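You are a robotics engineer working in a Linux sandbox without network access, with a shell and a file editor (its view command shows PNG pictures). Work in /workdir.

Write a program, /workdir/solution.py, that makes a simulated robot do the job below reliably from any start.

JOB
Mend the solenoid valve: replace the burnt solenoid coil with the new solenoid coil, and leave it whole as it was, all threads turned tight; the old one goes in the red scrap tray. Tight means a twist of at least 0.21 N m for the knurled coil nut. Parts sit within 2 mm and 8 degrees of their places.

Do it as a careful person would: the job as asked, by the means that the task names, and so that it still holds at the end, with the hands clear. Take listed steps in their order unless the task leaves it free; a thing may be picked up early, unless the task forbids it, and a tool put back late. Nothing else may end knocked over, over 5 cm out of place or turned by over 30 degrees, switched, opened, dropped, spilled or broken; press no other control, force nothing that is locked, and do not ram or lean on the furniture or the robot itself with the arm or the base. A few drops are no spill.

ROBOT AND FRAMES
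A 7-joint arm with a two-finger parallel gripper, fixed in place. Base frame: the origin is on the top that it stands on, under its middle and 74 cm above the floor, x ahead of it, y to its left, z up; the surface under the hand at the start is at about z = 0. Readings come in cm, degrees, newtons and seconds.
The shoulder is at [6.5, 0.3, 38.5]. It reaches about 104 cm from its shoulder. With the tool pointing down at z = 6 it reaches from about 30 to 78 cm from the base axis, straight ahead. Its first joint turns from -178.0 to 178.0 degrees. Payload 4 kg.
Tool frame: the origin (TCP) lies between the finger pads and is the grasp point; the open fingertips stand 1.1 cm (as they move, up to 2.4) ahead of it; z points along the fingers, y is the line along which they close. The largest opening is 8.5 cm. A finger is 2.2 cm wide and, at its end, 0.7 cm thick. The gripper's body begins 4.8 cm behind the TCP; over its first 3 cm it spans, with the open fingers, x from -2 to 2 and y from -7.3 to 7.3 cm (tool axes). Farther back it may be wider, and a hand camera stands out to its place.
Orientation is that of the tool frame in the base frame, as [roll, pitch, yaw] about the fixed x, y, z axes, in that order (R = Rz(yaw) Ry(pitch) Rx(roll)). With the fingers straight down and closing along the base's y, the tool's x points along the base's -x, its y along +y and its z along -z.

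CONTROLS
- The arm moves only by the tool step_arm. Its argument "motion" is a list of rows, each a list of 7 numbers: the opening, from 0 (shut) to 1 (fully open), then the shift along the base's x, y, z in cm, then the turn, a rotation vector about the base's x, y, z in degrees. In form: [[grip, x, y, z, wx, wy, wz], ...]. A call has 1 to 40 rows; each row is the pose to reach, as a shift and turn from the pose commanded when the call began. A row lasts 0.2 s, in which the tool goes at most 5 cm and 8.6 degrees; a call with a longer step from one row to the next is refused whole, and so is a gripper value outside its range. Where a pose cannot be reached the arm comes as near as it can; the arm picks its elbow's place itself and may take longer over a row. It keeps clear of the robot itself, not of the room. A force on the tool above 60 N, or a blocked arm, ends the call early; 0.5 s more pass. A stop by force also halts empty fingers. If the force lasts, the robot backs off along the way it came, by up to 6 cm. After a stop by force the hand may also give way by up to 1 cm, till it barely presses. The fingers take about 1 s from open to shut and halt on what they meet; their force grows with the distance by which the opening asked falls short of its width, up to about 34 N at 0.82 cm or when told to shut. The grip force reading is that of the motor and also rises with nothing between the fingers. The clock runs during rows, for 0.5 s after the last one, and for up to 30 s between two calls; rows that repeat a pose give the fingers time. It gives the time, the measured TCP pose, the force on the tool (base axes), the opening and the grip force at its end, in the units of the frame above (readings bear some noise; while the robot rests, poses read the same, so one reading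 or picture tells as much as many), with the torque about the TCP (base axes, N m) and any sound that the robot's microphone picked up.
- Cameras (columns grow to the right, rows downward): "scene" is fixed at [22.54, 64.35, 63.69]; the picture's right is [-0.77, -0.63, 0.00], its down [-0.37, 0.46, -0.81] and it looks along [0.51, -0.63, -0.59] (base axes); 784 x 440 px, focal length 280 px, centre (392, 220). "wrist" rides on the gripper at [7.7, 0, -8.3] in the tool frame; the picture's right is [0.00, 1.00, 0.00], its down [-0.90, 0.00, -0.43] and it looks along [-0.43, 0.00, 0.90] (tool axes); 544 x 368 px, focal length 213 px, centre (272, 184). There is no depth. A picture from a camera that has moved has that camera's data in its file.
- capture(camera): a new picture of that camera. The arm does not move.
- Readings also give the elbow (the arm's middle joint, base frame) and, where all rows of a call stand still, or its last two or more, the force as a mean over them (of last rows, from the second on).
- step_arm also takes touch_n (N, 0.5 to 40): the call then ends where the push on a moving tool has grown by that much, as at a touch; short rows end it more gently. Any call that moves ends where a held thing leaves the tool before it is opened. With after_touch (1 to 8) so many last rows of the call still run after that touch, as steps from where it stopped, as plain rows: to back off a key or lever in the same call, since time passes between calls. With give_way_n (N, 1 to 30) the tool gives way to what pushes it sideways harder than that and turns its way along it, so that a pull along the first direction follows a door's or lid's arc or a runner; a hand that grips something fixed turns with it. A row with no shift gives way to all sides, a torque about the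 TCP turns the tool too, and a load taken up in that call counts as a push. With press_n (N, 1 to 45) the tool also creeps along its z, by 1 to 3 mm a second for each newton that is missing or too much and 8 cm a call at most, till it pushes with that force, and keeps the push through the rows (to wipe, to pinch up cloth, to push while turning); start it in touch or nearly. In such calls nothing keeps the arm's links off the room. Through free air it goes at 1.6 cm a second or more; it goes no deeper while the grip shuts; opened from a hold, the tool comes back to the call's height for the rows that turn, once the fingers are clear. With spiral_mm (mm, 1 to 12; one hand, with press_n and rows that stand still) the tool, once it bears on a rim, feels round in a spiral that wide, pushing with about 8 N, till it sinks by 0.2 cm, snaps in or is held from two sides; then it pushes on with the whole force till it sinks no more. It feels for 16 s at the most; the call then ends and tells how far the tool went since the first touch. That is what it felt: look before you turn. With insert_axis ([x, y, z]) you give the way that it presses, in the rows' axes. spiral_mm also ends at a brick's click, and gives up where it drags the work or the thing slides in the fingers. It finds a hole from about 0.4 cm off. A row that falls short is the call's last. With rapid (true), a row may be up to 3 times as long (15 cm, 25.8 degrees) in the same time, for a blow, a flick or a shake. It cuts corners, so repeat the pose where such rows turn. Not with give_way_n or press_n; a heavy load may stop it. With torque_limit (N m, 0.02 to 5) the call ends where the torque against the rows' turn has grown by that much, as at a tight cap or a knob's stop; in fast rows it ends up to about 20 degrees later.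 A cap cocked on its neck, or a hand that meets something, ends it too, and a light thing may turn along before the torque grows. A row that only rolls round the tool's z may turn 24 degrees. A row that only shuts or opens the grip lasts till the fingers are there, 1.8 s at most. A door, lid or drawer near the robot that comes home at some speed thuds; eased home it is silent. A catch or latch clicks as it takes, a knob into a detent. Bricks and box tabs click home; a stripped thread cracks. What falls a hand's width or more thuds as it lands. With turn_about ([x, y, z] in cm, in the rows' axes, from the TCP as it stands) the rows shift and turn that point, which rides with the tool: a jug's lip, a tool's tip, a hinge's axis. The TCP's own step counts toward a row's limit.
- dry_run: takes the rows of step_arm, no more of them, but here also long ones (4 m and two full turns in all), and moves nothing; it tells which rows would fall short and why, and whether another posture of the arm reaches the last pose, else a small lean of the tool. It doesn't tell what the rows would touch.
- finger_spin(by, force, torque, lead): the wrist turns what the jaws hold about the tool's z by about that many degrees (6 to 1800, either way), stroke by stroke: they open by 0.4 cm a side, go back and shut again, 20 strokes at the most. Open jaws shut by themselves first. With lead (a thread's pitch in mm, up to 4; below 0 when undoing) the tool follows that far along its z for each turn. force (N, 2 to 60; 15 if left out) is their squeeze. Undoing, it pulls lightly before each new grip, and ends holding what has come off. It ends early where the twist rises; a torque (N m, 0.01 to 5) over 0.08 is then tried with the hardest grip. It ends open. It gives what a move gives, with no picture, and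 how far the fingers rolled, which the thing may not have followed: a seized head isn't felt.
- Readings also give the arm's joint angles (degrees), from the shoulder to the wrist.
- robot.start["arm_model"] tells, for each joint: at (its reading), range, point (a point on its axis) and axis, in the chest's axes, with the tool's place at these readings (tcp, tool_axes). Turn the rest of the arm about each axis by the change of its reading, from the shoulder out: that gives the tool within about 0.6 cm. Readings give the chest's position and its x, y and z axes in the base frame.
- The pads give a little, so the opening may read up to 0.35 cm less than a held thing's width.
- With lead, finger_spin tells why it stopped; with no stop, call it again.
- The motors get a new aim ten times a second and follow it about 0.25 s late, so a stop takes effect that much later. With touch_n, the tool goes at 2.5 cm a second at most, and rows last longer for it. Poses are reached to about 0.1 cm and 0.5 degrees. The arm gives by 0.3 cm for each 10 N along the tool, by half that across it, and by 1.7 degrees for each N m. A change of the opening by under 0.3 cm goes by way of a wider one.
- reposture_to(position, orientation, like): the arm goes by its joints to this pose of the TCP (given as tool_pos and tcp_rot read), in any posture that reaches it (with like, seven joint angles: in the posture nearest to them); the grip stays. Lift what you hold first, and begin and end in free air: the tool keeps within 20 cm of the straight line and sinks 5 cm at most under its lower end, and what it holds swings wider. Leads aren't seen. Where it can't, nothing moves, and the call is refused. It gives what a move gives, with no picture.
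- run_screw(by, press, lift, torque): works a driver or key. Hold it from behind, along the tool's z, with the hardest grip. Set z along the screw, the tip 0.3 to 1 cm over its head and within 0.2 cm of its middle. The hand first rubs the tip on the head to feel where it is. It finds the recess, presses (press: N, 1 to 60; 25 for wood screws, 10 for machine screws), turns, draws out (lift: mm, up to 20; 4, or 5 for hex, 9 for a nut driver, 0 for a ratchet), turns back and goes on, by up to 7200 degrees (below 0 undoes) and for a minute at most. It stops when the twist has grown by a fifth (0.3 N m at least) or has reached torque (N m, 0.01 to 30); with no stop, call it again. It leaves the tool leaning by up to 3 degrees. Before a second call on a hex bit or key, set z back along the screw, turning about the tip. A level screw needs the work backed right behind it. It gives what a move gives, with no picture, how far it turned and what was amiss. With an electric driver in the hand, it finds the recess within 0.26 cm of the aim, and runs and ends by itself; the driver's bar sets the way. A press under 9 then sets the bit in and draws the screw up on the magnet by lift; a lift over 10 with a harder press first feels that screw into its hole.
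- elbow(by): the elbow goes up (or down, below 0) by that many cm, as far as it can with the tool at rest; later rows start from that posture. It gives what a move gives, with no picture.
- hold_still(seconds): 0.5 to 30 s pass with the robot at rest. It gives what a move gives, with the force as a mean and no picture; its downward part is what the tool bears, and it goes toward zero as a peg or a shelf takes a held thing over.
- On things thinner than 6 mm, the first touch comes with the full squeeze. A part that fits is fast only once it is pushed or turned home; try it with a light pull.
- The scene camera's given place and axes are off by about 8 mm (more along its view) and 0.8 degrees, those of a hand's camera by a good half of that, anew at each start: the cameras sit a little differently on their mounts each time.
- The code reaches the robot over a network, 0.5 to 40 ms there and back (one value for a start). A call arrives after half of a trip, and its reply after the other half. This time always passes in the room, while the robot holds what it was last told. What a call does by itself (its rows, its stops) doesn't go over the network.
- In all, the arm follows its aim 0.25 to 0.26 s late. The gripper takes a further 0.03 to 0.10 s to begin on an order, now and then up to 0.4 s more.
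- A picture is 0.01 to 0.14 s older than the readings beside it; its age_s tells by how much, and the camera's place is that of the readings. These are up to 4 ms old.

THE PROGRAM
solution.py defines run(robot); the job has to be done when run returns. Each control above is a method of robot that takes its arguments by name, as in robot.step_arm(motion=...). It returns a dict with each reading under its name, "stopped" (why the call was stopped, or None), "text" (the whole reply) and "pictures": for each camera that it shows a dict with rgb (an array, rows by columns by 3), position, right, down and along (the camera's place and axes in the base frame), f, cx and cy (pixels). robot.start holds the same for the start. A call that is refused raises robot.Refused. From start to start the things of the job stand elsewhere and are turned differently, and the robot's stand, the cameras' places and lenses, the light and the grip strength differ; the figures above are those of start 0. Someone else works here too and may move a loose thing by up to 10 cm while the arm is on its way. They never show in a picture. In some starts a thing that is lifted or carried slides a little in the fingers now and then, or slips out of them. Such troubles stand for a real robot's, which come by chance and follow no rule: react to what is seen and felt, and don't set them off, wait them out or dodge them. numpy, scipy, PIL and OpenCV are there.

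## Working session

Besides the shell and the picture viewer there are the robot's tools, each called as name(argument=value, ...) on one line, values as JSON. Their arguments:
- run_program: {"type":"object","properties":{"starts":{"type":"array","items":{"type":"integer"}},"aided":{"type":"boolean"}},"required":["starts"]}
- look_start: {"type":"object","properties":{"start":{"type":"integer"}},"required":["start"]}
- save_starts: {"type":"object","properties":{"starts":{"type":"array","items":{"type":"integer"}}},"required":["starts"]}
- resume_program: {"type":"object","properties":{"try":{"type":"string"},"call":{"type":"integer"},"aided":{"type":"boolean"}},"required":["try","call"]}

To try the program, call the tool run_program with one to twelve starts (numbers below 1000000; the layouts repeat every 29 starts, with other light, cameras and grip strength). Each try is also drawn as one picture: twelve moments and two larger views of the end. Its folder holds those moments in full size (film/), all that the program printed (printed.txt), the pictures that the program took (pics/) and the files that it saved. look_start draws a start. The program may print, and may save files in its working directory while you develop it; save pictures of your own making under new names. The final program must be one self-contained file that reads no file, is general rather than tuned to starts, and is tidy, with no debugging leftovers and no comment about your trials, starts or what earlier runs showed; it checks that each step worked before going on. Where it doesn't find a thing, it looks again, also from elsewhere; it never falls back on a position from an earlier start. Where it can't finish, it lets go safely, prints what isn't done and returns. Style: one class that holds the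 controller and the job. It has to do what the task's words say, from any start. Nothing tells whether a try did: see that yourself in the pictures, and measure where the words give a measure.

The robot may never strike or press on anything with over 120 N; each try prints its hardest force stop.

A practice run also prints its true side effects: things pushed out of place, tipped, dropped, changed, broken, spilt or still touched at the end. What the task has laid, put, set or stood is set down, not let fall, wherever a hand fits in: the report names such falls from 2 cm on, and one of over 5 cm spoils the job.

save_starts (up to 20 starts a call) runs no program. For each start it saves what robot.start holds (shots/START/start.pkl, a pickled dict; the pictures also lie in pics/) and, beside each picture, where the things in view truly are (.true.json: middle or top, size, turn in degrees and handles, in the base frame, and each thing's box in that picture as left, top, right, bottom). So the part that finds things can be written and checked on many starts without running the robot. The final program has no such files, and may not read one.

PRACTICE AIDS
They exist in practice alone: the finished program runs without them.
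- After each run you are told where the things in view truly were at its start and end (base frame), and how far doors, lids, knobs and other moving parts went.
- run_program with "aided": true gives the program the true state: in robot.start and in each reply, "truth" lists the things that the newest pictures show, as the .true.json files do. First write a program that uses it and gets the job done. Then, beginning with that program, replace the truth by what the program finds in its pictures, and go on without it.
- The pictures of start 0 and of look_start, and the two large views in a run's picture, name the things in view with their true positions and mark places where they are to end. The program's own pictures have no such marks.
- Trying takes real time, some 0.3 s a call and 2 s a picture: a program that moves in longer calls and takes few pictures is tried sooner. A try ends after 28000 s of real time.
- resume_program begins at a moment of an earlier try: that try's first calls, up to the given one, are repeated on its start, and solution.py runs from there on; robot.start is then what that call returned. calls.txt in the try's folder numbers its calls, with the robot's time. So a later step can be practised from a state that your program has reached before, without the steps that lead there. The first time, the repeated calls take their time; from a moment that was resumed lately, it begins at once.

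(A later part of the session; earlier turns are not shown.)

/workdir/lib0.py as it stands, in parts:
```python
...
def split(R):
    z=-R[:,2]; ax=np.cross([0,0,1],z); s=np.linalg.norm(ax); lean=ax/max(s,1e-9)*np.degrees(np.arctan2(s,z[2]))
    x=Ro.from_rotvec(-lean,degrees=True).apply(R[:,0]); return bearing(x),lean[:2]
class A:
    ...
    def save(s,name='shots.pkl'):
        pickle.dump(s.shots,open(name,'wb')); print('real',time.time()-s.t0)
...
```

```bash
cd /workdir && sed -n 476,900p solution.py
```

```text
class ValveRepair:
    """Strips the valve's stem, scraps the burnt coil and builds the stack again with the new one.

    A step that may work at another go raises InterruptedError; RuntimeError ends the job.
    """

    def __init__(self, robot):
        self.robot, self.reading = robot, robot.start
        self.opening, self.held = 1.0, None
        self.mount, self.valve = np.eye(4), None
        self.in_sight, self.bare = np.zeros((2, *CELLS.shape[:2]))  # how often each cell was seen, and seen as bench
        self.shunned = []                                           # places where a part could not be set down
        self.blocked = []                                           # tool poses that something kept the hand from
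        self.nut = loose_part('coil nut', NUT, [BRASS, SHINY_BRASS], 1.5, 0.85, 15.85, 1.8)
        self.upper = loose_part('sound coil', COIL, [BLACK], 2.1, 2.14, 12.85, 1.65)
        self.spacer = loose_part('spacer', SPACER, [STEEL], 2.1, 0.46, 10.25, 1.95)
        self.burnt = loose_part('burnt coil', BURNT_COIL, [BROWN], 2.1, 2.14, 7.65, 3.7)
        self.new = loose_part('new coil', COIL, [BLACK], 2.1, 2.14, 7.65, 2.95)
        self.tray = loose_part('scrap tray', TRAY, [RED], 6.5, 0, 0, 0)
        self.parts = [self.nut, self.upper, self.spacer, self.burnt, self.new]
        strip = [(f'take off the {part.name}', self.take_off, part) for part in (self.nut, self.upper, self.spacer)]
        build = [(f'fit the {part.name}', self.put_on, part) for part in (self.new, self.spacer, self.upper)]
        build.append(('screw the nut tight', self.screw_on))
        self.steps = [('find the valve', self.find_valve), ('find the tray', self.find, self.tray),
                      ('find the new coil', self.find, self.new), *strip, ('scrap the burnt coil', self.scrap), *build,
                      ('check the tray', self.scrap), ('check the valve', self.inspect, strip + build)]

    def run(self):
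        try:
            while self.steps:
                self.persist(*self.steps[0][1:])
                self.steps.pop(0)
        except Exception as trouble:
            print(f'Stopped: {trouble}. Not done: {"; ".join(step[0] for step in self.steps)}.')
        self.withdraw()

    def persist(self, step, *arguments):
        for _ in range(10):
            try:
                return step(*arguments)
            except InterruptedError as trouble:
                last = trouble
                self.recover()
        raise RuntimeError(last)

    def recover(self):
        """Empties the hand without letting anything fall, and takes it up out of the way."""
        for _ in range(5):
            with contextlib.suppress(InterruptedError):
                if self.held:
                    self.lift()
                    self.park()
                self.jaws(max(self.opening, 0.6))
                return self.lift()
        raise RuntimeError('the hand could not be freed')

    def withdraw(self):
        try:
            self.recover()
            self.move(raised(self.tool, max(0, 28 - self.tool[2, 3])))
        except (InterruptedError, RuntimeError, self.robot.Refused) as trouble:
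            print(f'The hand could not be taken clear: {trouble}.')

    # ------------------------------------------------------------ moving

    @property
    def tool(self):
        axes = Rotation.from_euler('xyz', self.reading['tcp_rot'], degrees=True).as_matrix()
        return place(self.reading['tool_pos'], axes)

    @property
    def gap(self):
        return self.reading['finger_gap']

    @property
    def stem(self):
        return self.valve[:3, 3]

    def step(self, rows, **guard):
        """Runs rows of shift and turn; tells whether the guard ended them, and notices a lost part."""
        motion = [[float(number) for number in (self.opening, *row)] for row in rows]
        self.reading = self.robot.step_arm(motion=motion, **guard)
        stopped, part = self.reading['stopped'] or '', self.held
        if part:
            part.pose = self.tool @ part.grip
            if self.gap < part.width - 1:
                self.held, part.fell = None, True
                self.reading = self.robot.hold_still(seconds=1.5)
                raise InterruptedError(f'the {part.name} slipped out of the fingers')
        if stopped and 'asked' not in stopped:
            raise InterruptedError(stopped)
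        return bool(stopped)

    def jaws(self, opening):
        self.opening = opening
        self.step(np.zeros((2, 6)))

    def path(self, goal, pace=4.0):
        """Poses on the straight way to goal; the wrist turns the way that stays within its range."""
        start = self.tool
        (first, first_lean), (last, last_lean) = swing_and_lean(start), swing_and_lean(goal)
        here, there = (bearing(carry(pose, WRIST) - SHOULDER) for pose in (start, goal))
        wound = wrap(first - here)
        wound += 360 * np.round((self.reading['joint angles'][6] - wound) / 360)
        swing, shift = wrap(last - there) - wound + wrap(there - here), goal[:3, 3] - start[:3, 3]
        count = int(1 + max(np.linalg.norm(shift) / pace, (abs(swing) + np.linalg.norm(last_lean - first_lean)) / 8))
        return [place(start[:3, 3] + share * shift, turn(first_lean + share * (last_lean - first_lean))
                      @ posed(0, first + share * swing)[:3, :3]) for share in np.arange(1, count + 1) / count]

    def move(self, goal, pace=None, **guard):
        """Goes straight to goal at pace cm a row; tells whether the guard stopped it short."""
        for _ in range(6):
            start, poses = self.tool, self.path(goal, pace or (2.0 if self.held else 4.0))
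            rows = [np.r_[pose[:3, 3] - start[:3, 3],
                          Rotation.from_matrix(pose[:3, :3] @ start[:3, :3].T).as_rotvec(degrees=True)]
                    for pose in poses[:38]]
            if self.step(rows + rows[-1:] * 2, **guard):
                return True
            if len(poses) <= 38:
                break
        return False

    def settle(self, goal, tolerance=0.05):
        for _ in range(3):
            self.move(goal)
            if np.linalg.norm(self.tool[:3, 3] - goal[:3, 3]) < tolerance:
                return
        if np.linalg.norm(self.tool[:3, 3] - goal[:3, 3]) > 0.5:
            raise InterruptedError('the arm fell short of a pose')

    def lift(self):
        """Straight up till the hand and what it holds are off the bench, and off the stem if near it.

        A part that catches on the stem is put back and let go.
        """
        start, part = self.tool, self.held
        lowest = part.pose[2, 3] - part.half if part else start[2, 3] - 2.4
        near = self.valve is not None and apart(start[:3, 3], self.stem) < 6
        rise = (STEM_TOP + 1.5 if near else 5) - lowest
        guard = {'touch_n': 20} if part and self.on_stem(part) else {}
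        if rise > 0 and self.move(raised(start, rise), pace=1.2, **guard):
            self.move(start, pace=0.4, touch_n=15)
            self.let_go()
            raise InterruptedError(f'the {part.name} catches on the stem')

    def overlook(self, outward):
        """Takes the hand high over the bench in this direction, with the arm in its plain posture."""
        goal = posed(56 * heading(outward) + 42 * UP, outward)
        with contextlib.suppress(InterruptedError):
            self.move(raised(self.tool, 42 - self.tool[2, 3]))
        if self.tool[2, 3] < CLUTTER_TOP + 7:
            self.move(goal)
        if self.tool[2, 3] < CLUTTER_TOP + 7:
            self.move(place(4 * unit(self.tool[:3, 3] * FLAT)) @ self.tool, touch_n=8)
            raise InterruptedError('the arm is too folded to rise')
        try:
            self.reading = self.robot.reposture_to(position=goal[:3, 3].tolist(), orientation=[180, 0, outward],
                                                   like=[outward, 20, 0, 80, 0, 80, 0])
        except self.robot.Refused:
            self.move(goal)

    def travel(self, goal):
        """Up, across and down to goal, as high as the things on the way ask for. A contorted arm is unwound first."""
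        joints = self.reading['joint angles']
        if not self.held and (abs(joints[2]) > 85 or abs(joints[4]) > 100 or joints[5] < 0):
            self.overlook(bearing(self.tool[:3, 3]))
        start, obstacles = self.tool, self.obstacles(self.held, sheer=True)
        way = [start] + self.path(goal, 2.5)
        for height in np.arange(max(start[2, 3], goal[2, 3]), 46, 1.5):
            if self.room([raised(pose, height - pose[2, 3]) for pose in way], self.gap, obstacles, self.held) > 1.2:
                break
        if height > start[2, 3] + 0.3:
            self.move(raised(start, height - start[2, 3]), pace=1.2 if self.held else None)
        if height > goal[2, 3] + 0.3:
            self.move(raised(goal, height - goal[2, 3]))
        if self.room([goal], self.gap, obstacles, self.held) > 0:
            self.move(goal)
        elif self.move(goal, touch_n=12):
            self.blocked.append(goal)
            self.move(raised(self.tool, 5))
            raise InterruptedError('the hand met something on its way down')

    def twist(self, angle, **guard):
        """Rolls the hand about the stem (anticlockwise from above undoes); with shut fingers it follows the thread."""
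        rise = THREAD_PITCH * angle / 360 if self.opening == 0 else 0
        shares = np.r_[np.linspace(0, 1, int(abs(angle) / 14) + 2)[1:], 1]
        return self.step(np.outer(shares, [0, 0, rise, 0, 0, angle]), **guard)

    # ------------------------------------------------------------ what is where

    def on_stem(self, part):
        return part.pose is not None and apart(part.pose[:3, 3], self.stem) < 0.6 and tilt(part.pose) < 15

    def seated(self, part):
        return self.on_stem(part) and part.pose[2, 3] < part.seat + 0.1

    def support(self, points):
        """The height of what a part at these points would rest on."""
        return np.select([within(self.valve, points, 3.7, 5.4), within(self.valve, points, 5, 8), self.in_tray(points)],
                         [BLOCK_TOP, PLATE_TOP, TRAY_FLOOR])

    def in_tray(self, points):
        return self.tray.pose is not None and within(self.tray.pose, points, 5.4, 6.4)

    def others(self, part):
        """The valve and all parts but this one, as one model."""
        return join(moved(BODY, self.valve), *[moved(other.model, other.pose) for other in self.parts
                                               if other is not part and other.pose is not None])

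    def note_footprint(self, thing, pose):
        """Counts the ground under a known thing as bench, so that only unknown things remain as clutter."""
        outline = carry(pose, thing.edge)[:, :2] - CELLS[0, 0, :2]
        ground = cv2.fillConvexPoly(np.zeros(self.bare.shape, np.uint8), cv2.convexHull(outline.astype(np.int32)), 1)
        self.bare[cv2.dilate(ground, np.ones((7, 7))) > 0] = np.inf

    def open_bench(self, share=0.25):
        """For each cell its distance from the clutter (above 0) or into it (below 0).

        Bench is what looked like it in more than this share of the pictures: plain card may do so in a few.
        """
        bench = cv2.morphologyEx((self.bare > share * self.in_sight).astype(np.uint8), cv2.MORPH_CLOSE, np.ones((3, 3)))
        return cv2.distanceTransform(bench, cv2.DIST_L2, 5) - cv2.distanceTransform(1 - bench, cv2.DIST_L2, 5)

    def obstacles(self, part, sheer=False):
        """Points on everything but this part; clutter is taken to rise steeply from its foot, or even sheer."""
        depth = self.open_bench()
        near = apart(CELLS, self.stem) < SEARCH_RANGE + 20
        clutter = near & (depth < 0)
        points = [CELLS[clutter] + np.minimum(-2.2 * depth[clutter], CLUTTER_TOP)[:, None] * UP, self.others(part).spot]
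        if sheer:
            walls = near & (depth > -13) & (cv2.dilate((depth < -3).astype(np.uint8), np.ones((5, 5))) > 0)
            points += [CELLS[walls] + z * UP for z in range(CLUTTER_TOP, 0, -3)]
        if self.tray.pose is not None:
            points.append(carry(self.tray.pose, TRAY.edge))
        return cKDTree(np.vstack(points))

    @staticmethod
    def room(poses, gap, obstacles, held=None):
        """The least clearance of the hand, and of what it holds, at these poses."""
        balls = hand_balls(gap)
        if held:
            balls = np.vstack([balls, [*held.grip[:3, 3], max(held.half, 1.5)]])
        centres = np.array([carry(pose, balls[:, :3]) for pose in poses])
        above_bench = np.where(balls[:, 3] > 2.2, centres[..., 2], np.inf)
        return (np.minimum(obstacles.query(centres, distance_upper_bound=12)[0], above_bench) - balls[:, 3]).min()

    # ------------------------------------------------------------ looking

    def look(self):
        view = make_view(self.robot.capture(camera='wrist')['pictures']['wrist'], self.mount, self.tool, self.gap)
        pixels = project(view, CELLS)
        self.in_sight += pick(view.free, pixels)
        self.bare += pick(view.bench, pixels)
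        return view

    def look_at(self, point, height, azimuth=None):
        """A picture from straight above the point, or from as near to that as the arm reaches."""
        now = swing_and_lean(self.tool)[0] if azimuth is None else azimuth
        obstacles, options = self.obstacles(self.held, sheer=True), []
        for swing, pitch, short in itertools.product(range(-180, 180, 30), (0, 15, 30), range(0, 31, 6)):
            pose = posed(0, now + swing, pitch)
            pose[:3, 3] = point * FLAT + height * UP - 5.5 * heading(now + swing) - short * unit(point * FLAT)
            if in_reach(pose):
                tight = max(0, 2 - self.room([pose], self.gap, obstacles, self.held))
                ahead, _, below = carry(np.linalg.inv(pose), point * FLAT)
                out_of_sight = max(0, ahead - 0.28 * below - 2, 4 - ahead - 0.1 * below)
                options.append((abs(swing) / 60 + pitch / 5 + short / 2 + 3 * tight + 2 * out_of_sight, tight, pose))
        if not options:
            return self.look()
        _, tight, pose = min(options, key=lambda option: option[0])
        self.travel(raised(pose, max(0, 33 - height) if tight > 1 else 0))
        return self.look()

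    def face_valve(self, height=LOOK_HEIGHT):
        """The tool pose over the stem from which the camera sees the lugs."""
        outward = bearing(self.stem)
        return posed(self.stem + height * UP, outward + np.clip(wrap(bearing(self.valve[:3, 0]) - outward), -140, 140))

    def valve_in(self, view, *expected):
        """The best match for the valve under a patch that might be its nut, or where it is expected."""
        points = [*expected, *blobs(view, self.nut.tones, self.nut.seat + 0.5, self.nut.radius, 8)]
        matches = [best_of(view, VALVE, spun(place(point * FLAT), 15), ON_LEVEL, reach=4) for point in points]
        return max((match for match in matches if match.quality > 0.3), key=lambda match: match.quality, default=None)

    def find_valve(self):
        """Sweeps the bench for the valve, then measures it and the camera's mounting from several sides."""
        start = bearing(self.tool[:3, 3])
        for swing in (0, -40, -80, 40, 80, 120, -120):
            self.overlook(float(np.clip(start + swing, -150, 150)))
            match = self.valve_in(self.look())
            if match:
                point = match.pose[:3, 3]
                self.move(posed(point + 36 * UP - 5.5 * unit(point), bearing(point)))
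                views = [self.look()]
                match = self.valve_in(views[0], point)
            if match and match.quality > 0.5:
                break
        else:
            raise RuntimeError('the valve is not to be seen')
        self.valve = match.pose
        self.note_footprint(BODY, self.valve)
        front = self.face_valve(36)
        far_side = bearing(self.stem) - np.copysign(110, wrap(swing_and_lean(front)[0] - bearing(self.stem)))
        for pose in (posed(self.stem + 36 * UP, far_side), posed(self.stem + 21 * UP, far_side),
                     posed(self.stem + 21 * UP, bearing(self.stem)), self.face_valve(21), front):
            self.move(pose)
            views.append(self.look())
        self.mount, self.valve = calibrate(views, self.valve)
        if likeness(views[-2], VALVE, self.valve).quality < 0.6:
            raise InterruptedError('the valve could not be measured')
        for part in (self.nut, self.upper, self.spacer, self.burnt):
            part.pose = raised(self.valve, part.seat)

    def stances(self, view, part, point, step):
        """The part tried at about this point in each way that it may rest, step degrees apart; likeliest first."""
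        foot = point * FLAT + self.support(point) * (part is not self.tray) * UP
        poses = [place(foot + part.half * UP)]
        tumbled = part.fell and part.tumbles
        if tumbled:
            poses.append(poses[0] @ TOPSY)
        if part.lug or part is self.tray:
            poses = [pose for end in poses for pose in spun(end, step // 2 if part is self.tray else step)]
        for roll in ((-110, -55, 0, 55, 110, 180) if part.lug else (0,)) if tumbled else ():
            height = LUG_REACH if roll == 180 else part.radius
            poses += spun(place(foot + height * UP, turn([0, -90, 0]) @ turn(roll * UP)), step)
        matches = [centred(view, part.model, pose, 0.8 * part.radius) for pose in poses]
        enough = max(match.colour for match in matches) - 0.25
        return sorted((match for match in matches if match.colour > enough), key=lambda match: -match.evidence)

    def sightings(self, view, part, around=None):
        """Places in this picture where the part may be, off the stem and with bench round about; likeliest first."""
        others, depth, points = self.others(part), self.open_bench(0), [] if around is None else [around]
        for level in (0, BLOCK_TOP) if part.fell else (0,):
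            points += blobs(view, part.tones, level + max(part.half, 1), part.radius * (1.15 if part.lug else 1), 20,
                            lambda cells: abs(self.support(cells) - level) < 1)
            if part.fell and part is self.spacer:
                points += list(carry(self.valve, np.c_[grid(8, 2), np.full(81, level)]))

        def plausible(point):
            about = pick(depth, (point - CELLS[0, 0])[:2] + disc(1.3 * part.radius + 3))
            return (28 < apart(point) < 102 and apart(point, self.stem) < SEARCH_RANGE and (about > 0).mean() > 0.55
                    and (around is None or apart(point, around) < 2 + part.radius)
                    and (part is self.tray or unblocked(view, point[None], others)))
        matches = sorted((self.stances(view, part, point, 60)[0] for point in filter(plausible, points)),
                         key=lambda match: -match.quality)
        least = 0.35 if around is None else 0.15
        return [match.pose[:3, 3] for match in matches if match.quality > least and match.colour > 0.1]

    def close_look(self, part, spot):
        """The best match near this spot from right above it, from a new side if in doubt; a loaded hand stays low."""
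        height = LOOK_HEIGHT - 5 if self.held else LOOK_HEIGHT + 10 * (part is self.tray)
        view = self.look_at(spot, height, swing_and_lean(self.tool)[0] + 100 * part.in_doubt)
        others = self.others(part)
        spots = self.sightings(view, part, spot)
        if not spots:
            return Bag(quality=0)
        poses = [match.pose for match in self.stances(view, part, spots[0], 15)[:10]]
        match = best_of(view, part.model, poses, ON_LEVEL, others, tries=10)
        if part.fell:
            tipped = best_of(view, part.model, [match.pose], ANYHOW, others)
            match = tipped if tipped.quality > match.quality + 0.08 else match
        if lying(match.pose) and part is self.nut:
            on_it, round_it = ((pick(view.tones, project(view, points), BRASS) > 0).mean()
                               for points in (carry(match.pose, NUT.spot), match.pose[:3, 3] + circle(2.4, 0)))
            match.quality = (match.quality + KNURL_ALLOWANCE) * (on_it > 0.25 and round_it < 0.15)
        if lying(match.pose) and match.quality > FAIR_MATCH:
            self.examine_ends(part, match)
        elif part is self.nut and part.fell:
            face = project(view, match.pose[:3, 3] + np.vstack([circle(r, part.half) for r in (0.6, 0.75, 0.9)]))
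            bored = np.linalg.norm(pick(view.slope, face), axis=1).mean() > 0.07 * pick(view.image, face, 0).mean()
            match.pose = place(match.pose[:3, 3], turn([180 * bored, 0, 0]))
        return match

    def examine_ends(self, part, match):
        """Looks at each end of a lying part: a bright ring round a dark hole is a coil's top, or the nut's bottom.

        What lacks the part's colours from above, or from both ends, was a mere picture of it.
        """
        ways, contrasts, colours = (match.pose, match.pose @ TOPSY), [], []
        for way in ways:
            view = self.look_at(carry(way, 17 * UP), LOOK_HEIGHT, bearing(way[:3, 2]))
            ring, hole = (project(view, carry(way, circle(r, part.half))) + grid(2, 1)[:, None] for r in (1.1, 0.3))
            contrast = (pick(view.image, ring, 1).mean(1) / (pick(view.image, hole, 1).mean(1) + 1)).max()
            contrasts.append(contrast if pick(view.free, ring).all() else EVEN_CONTRAST)
            colours.append(likeness(view, part.model, match.pose, self.others(part), grid(2, 1)).colour)
        marked = ways[np.argmax(contrasts)]
        match.pose = marked if part.lug else marked @ TOPSY
        match.quality *= match.colour > 0.45 and max(colours) > 0.2

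    def seen_on_stem(self, part):
        """Looks at the stem, from a second side if need be; if the part is on it, notes how it sits."""
        others, front = self.others(part), self.face_valve()
        aside = np.copysign(45, wrap(bearing(self.stem) - bearing(front[:3, 0])))
        for pose in (front, nudge(front, np.r_[0, 0, 1.5, 0, 0, aside])):
            self.travel(pose)
            view, heights = self.look(), np.arange(part.seat, STEM_TOP + part.half + 0.5, 0.8)
            match = best_of(view, part.model, [raised(self.valve, z) for z in heights], ON_STEM, others)
            if part.lug:
                match = best_of(view, part.model, spun(match.pose, 15), ON_STEM, others)
            if match.quality > 0.5 and match.colour > 0.3:
                seated = match.pose[2, 3] < part.seat + (0.9 if part is self.spacer else 0.3)
                part.pose = place(self.stem + (part.seat if seated else match.pose[2, 3]) * UP,
                                  turn(bearing(match.pose[:3, 0]) * UP))
                part.fell = False
                return True
        return False

    def search(self, part):
        """Spots where the part may be, each twice at most: its last place, then all round it, then along the bench."""
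        last, tried = self.stem if part.pose is None else part.pose[:3, 3], []
        route = [(last, 36, None)]
        route += [(last + reach * heading(angle), 34, angle) for reach in (14, 32) for angle in range(0, 360, 60)]
        route += [(60 * heading(angle), 34, angle)
                  for angle in np.clip(bearing(self.stem) + np.array([-35, -65, 0, 35, 65]), -150, 150)]
        if part.pose is not None and last[2] < 5:
            yield last
        for point, height, azimuth in route:
            for spot in self.sightings(self.look_at(point, height, azimuth), part)[:3]:
                if sum(apart(spot, earlier) < 1.5 for earlier in tried) < 2:
                    tried.append(spot)
                    yield spot

    def find(self, part):
```

```bash
cd /workdir && grep -n "hold_still" solution.py; for d in runs/064_* runs/065_* runs/066_* runs/069_*; do python3 - "$d" <<'E'
import sys
d=sys.argv[1]
L=[l.split() for l in open(d+'/calls.txt')]
out=[(l[0],round(float(l[1])-float(p[1]),1)) for p,l in zip(L,L[1:]) if l[3]=='hold_still']
print(d[5:],[o for o in out if o[1]>=1.4], len(out))
E
done
```

```text
565:                self.reading = self.robot.hold_still(seconds=1.5)
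064_start1060 [] 0
064_start1061 [] 0
064_start1062 [] 0
064_start1063 [] 0
064_start1064 [] 0
064_start1065 [] 0
064_start1066 [] 0
064_start1067 [('171', 2.0), ('237', 2.0), ('256', 2.0), ('301', 2.0)] 4
064_start1068 [('93', 2.1), ('237', 2.1)] 2
064_start1069 [] 0
064_start1070 [('114', 2.0), ('251', 2.0)] 2
064_start1071 [] 0
065_start1072 [] 0
065_start1073 [] 0
065_start1074 [] 0
065_start1075 [('243', 2.1)] 1
065_start1076 [] 0
065_start1077 [] 0
065_start1078 [] 0
065_start1079 [] 0
065_start1080 [] 0
066_start1081 [] 0
066_start1082 [('194', 2.0)] 1
066_start1083 [('127', 2.0)] 1
066_start1084 [] 0
066_start1085 [] 0
066_start1086 [] 0
066_start1087 [] 0
066_start1088 [] 0
069_start1089 [] 0
069_start1092 [('209', 2.0)] 1
069_start1095 [('97', 2.0), ('131', 2.0), ('150', 2.0), ('195', 2.0)] 4
069_start1098 [] 0
069_start1101 [('96', 2.1), ('111', 2.0)] 2
069_start1104 [] 0
069_start1107 [('144', 2.0), ('256', 2.0)] 2
069_start1110 [] 0
069_start1113 [('175', 2.0), ('196', 2.0)] 2
069_start1116 [] 0
```

```bash
cd /workdir && python3 - <<'E'
from PIL import Image
import glob
fs=sorted(glob.glob('runs/069_start1104/pics/*_wrist.png'))
sel=[f for f in fs if 165<=int(f.split('/')[-1][:3])<=292]
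W,H=272,184
m=Image.new('RGB',(W*6,H*((len(sel)+5)//6)))
from PIL import ImageDraw
for i,f in enumerate(sel):
    im=Image.open(f).convert('RGB').resize((W,H)); ImageDraw.Draw(im).text((3,3),f.split('/')[-1][:3],fill=(255,0,0))
    m.paste(im,((i%6)*W,(i//6)*H))
m.save('/tmp/m1104.png')
E
```

```text
(no output)
```

View /tmp/m1104.png

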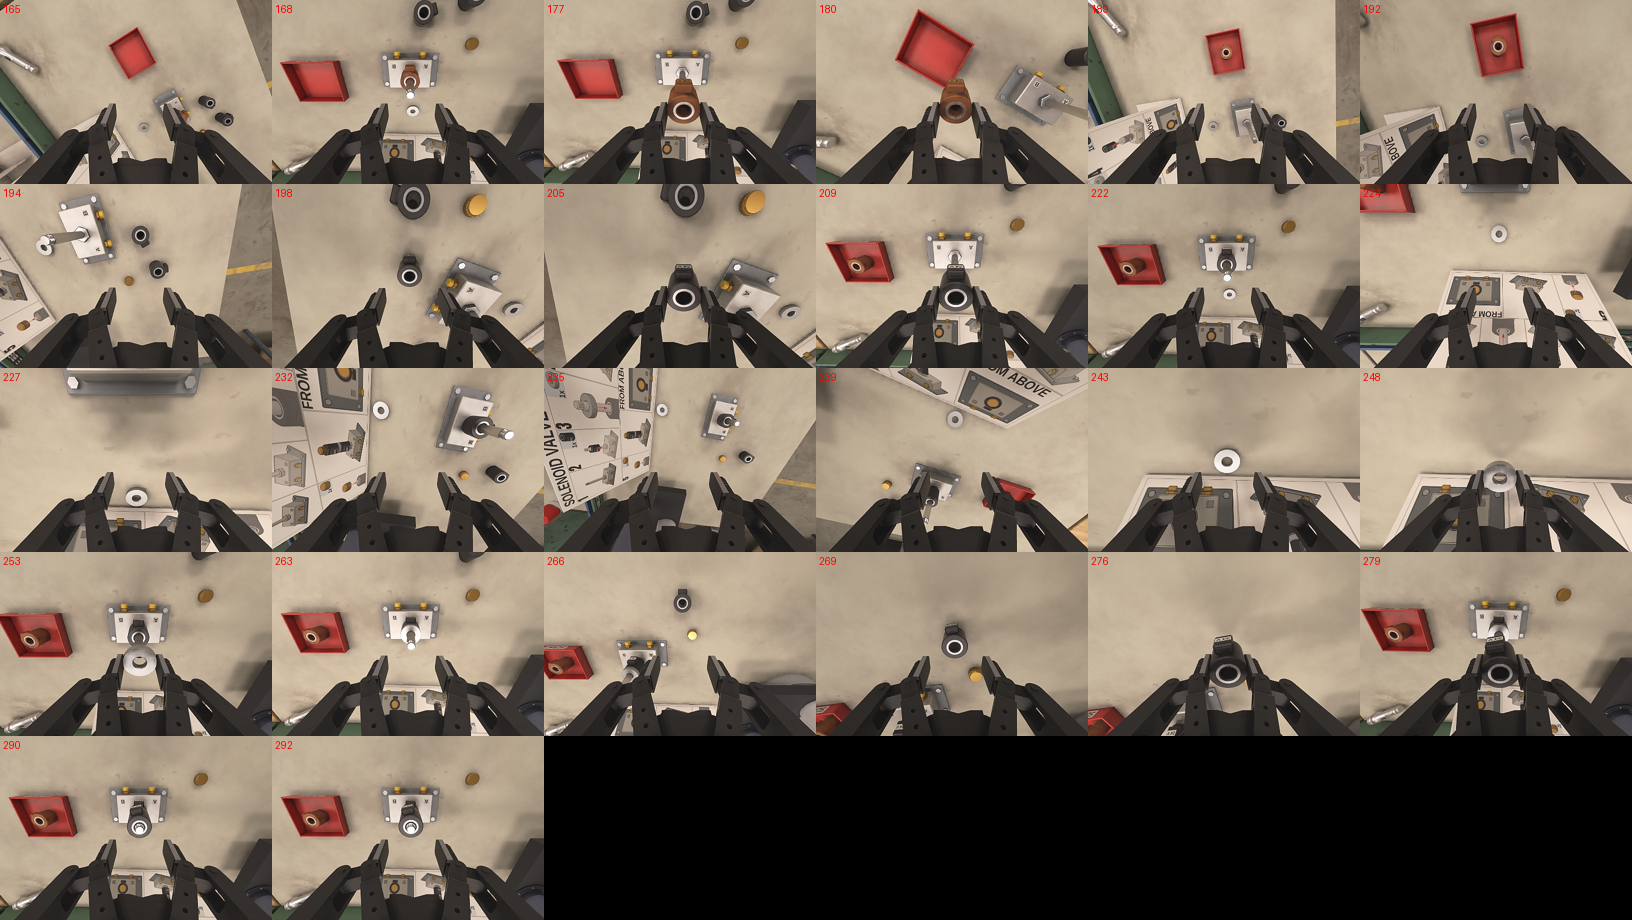

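```bash
cd /workdir && python3 - <<'E'
from PIL import Image, ImageDraw
import glob
rows=[]
m=Image.new('RGB',(8*200,3*200))
for r,s in enumerate((1092,1095,1107)):
    fs=sorted(glob.glob(f'runs/069_start{s}/pics/*_wrist.png'))[-16:-8]
    for i,f in enumerate(fs):
        im=Image.open(f).convert('RGB').crop((172,50,372,250)); ImageDraw.Draw(im).text((3,3),f'{s} '+f.split('/')[-1][:3],fill=(255,0,0))
        m.paste(im,(i*200,r*200))
m.save('/tmp/m3.png')
E
md5sum solution.py final_v10.py runs/069_start1104/solution.py
```

```text
62d80f98e3d85ba91755f798e6f1ae13  solution.py
62d80f98e3d85ba91755f798e6f1ae13  final_v10.py
62d80f98e3d85ba91755f798e6f1ae13  runs/069_start1104/solution.py
```

View /tmp/m3.png

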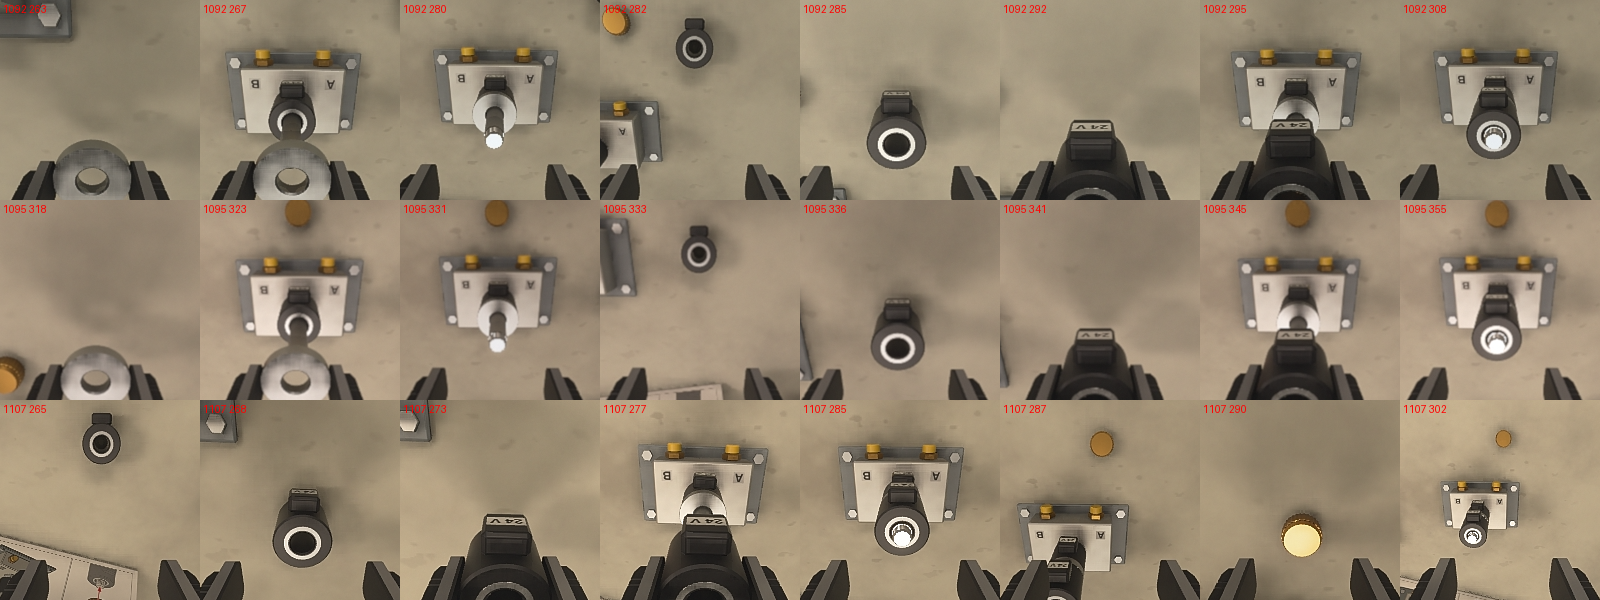

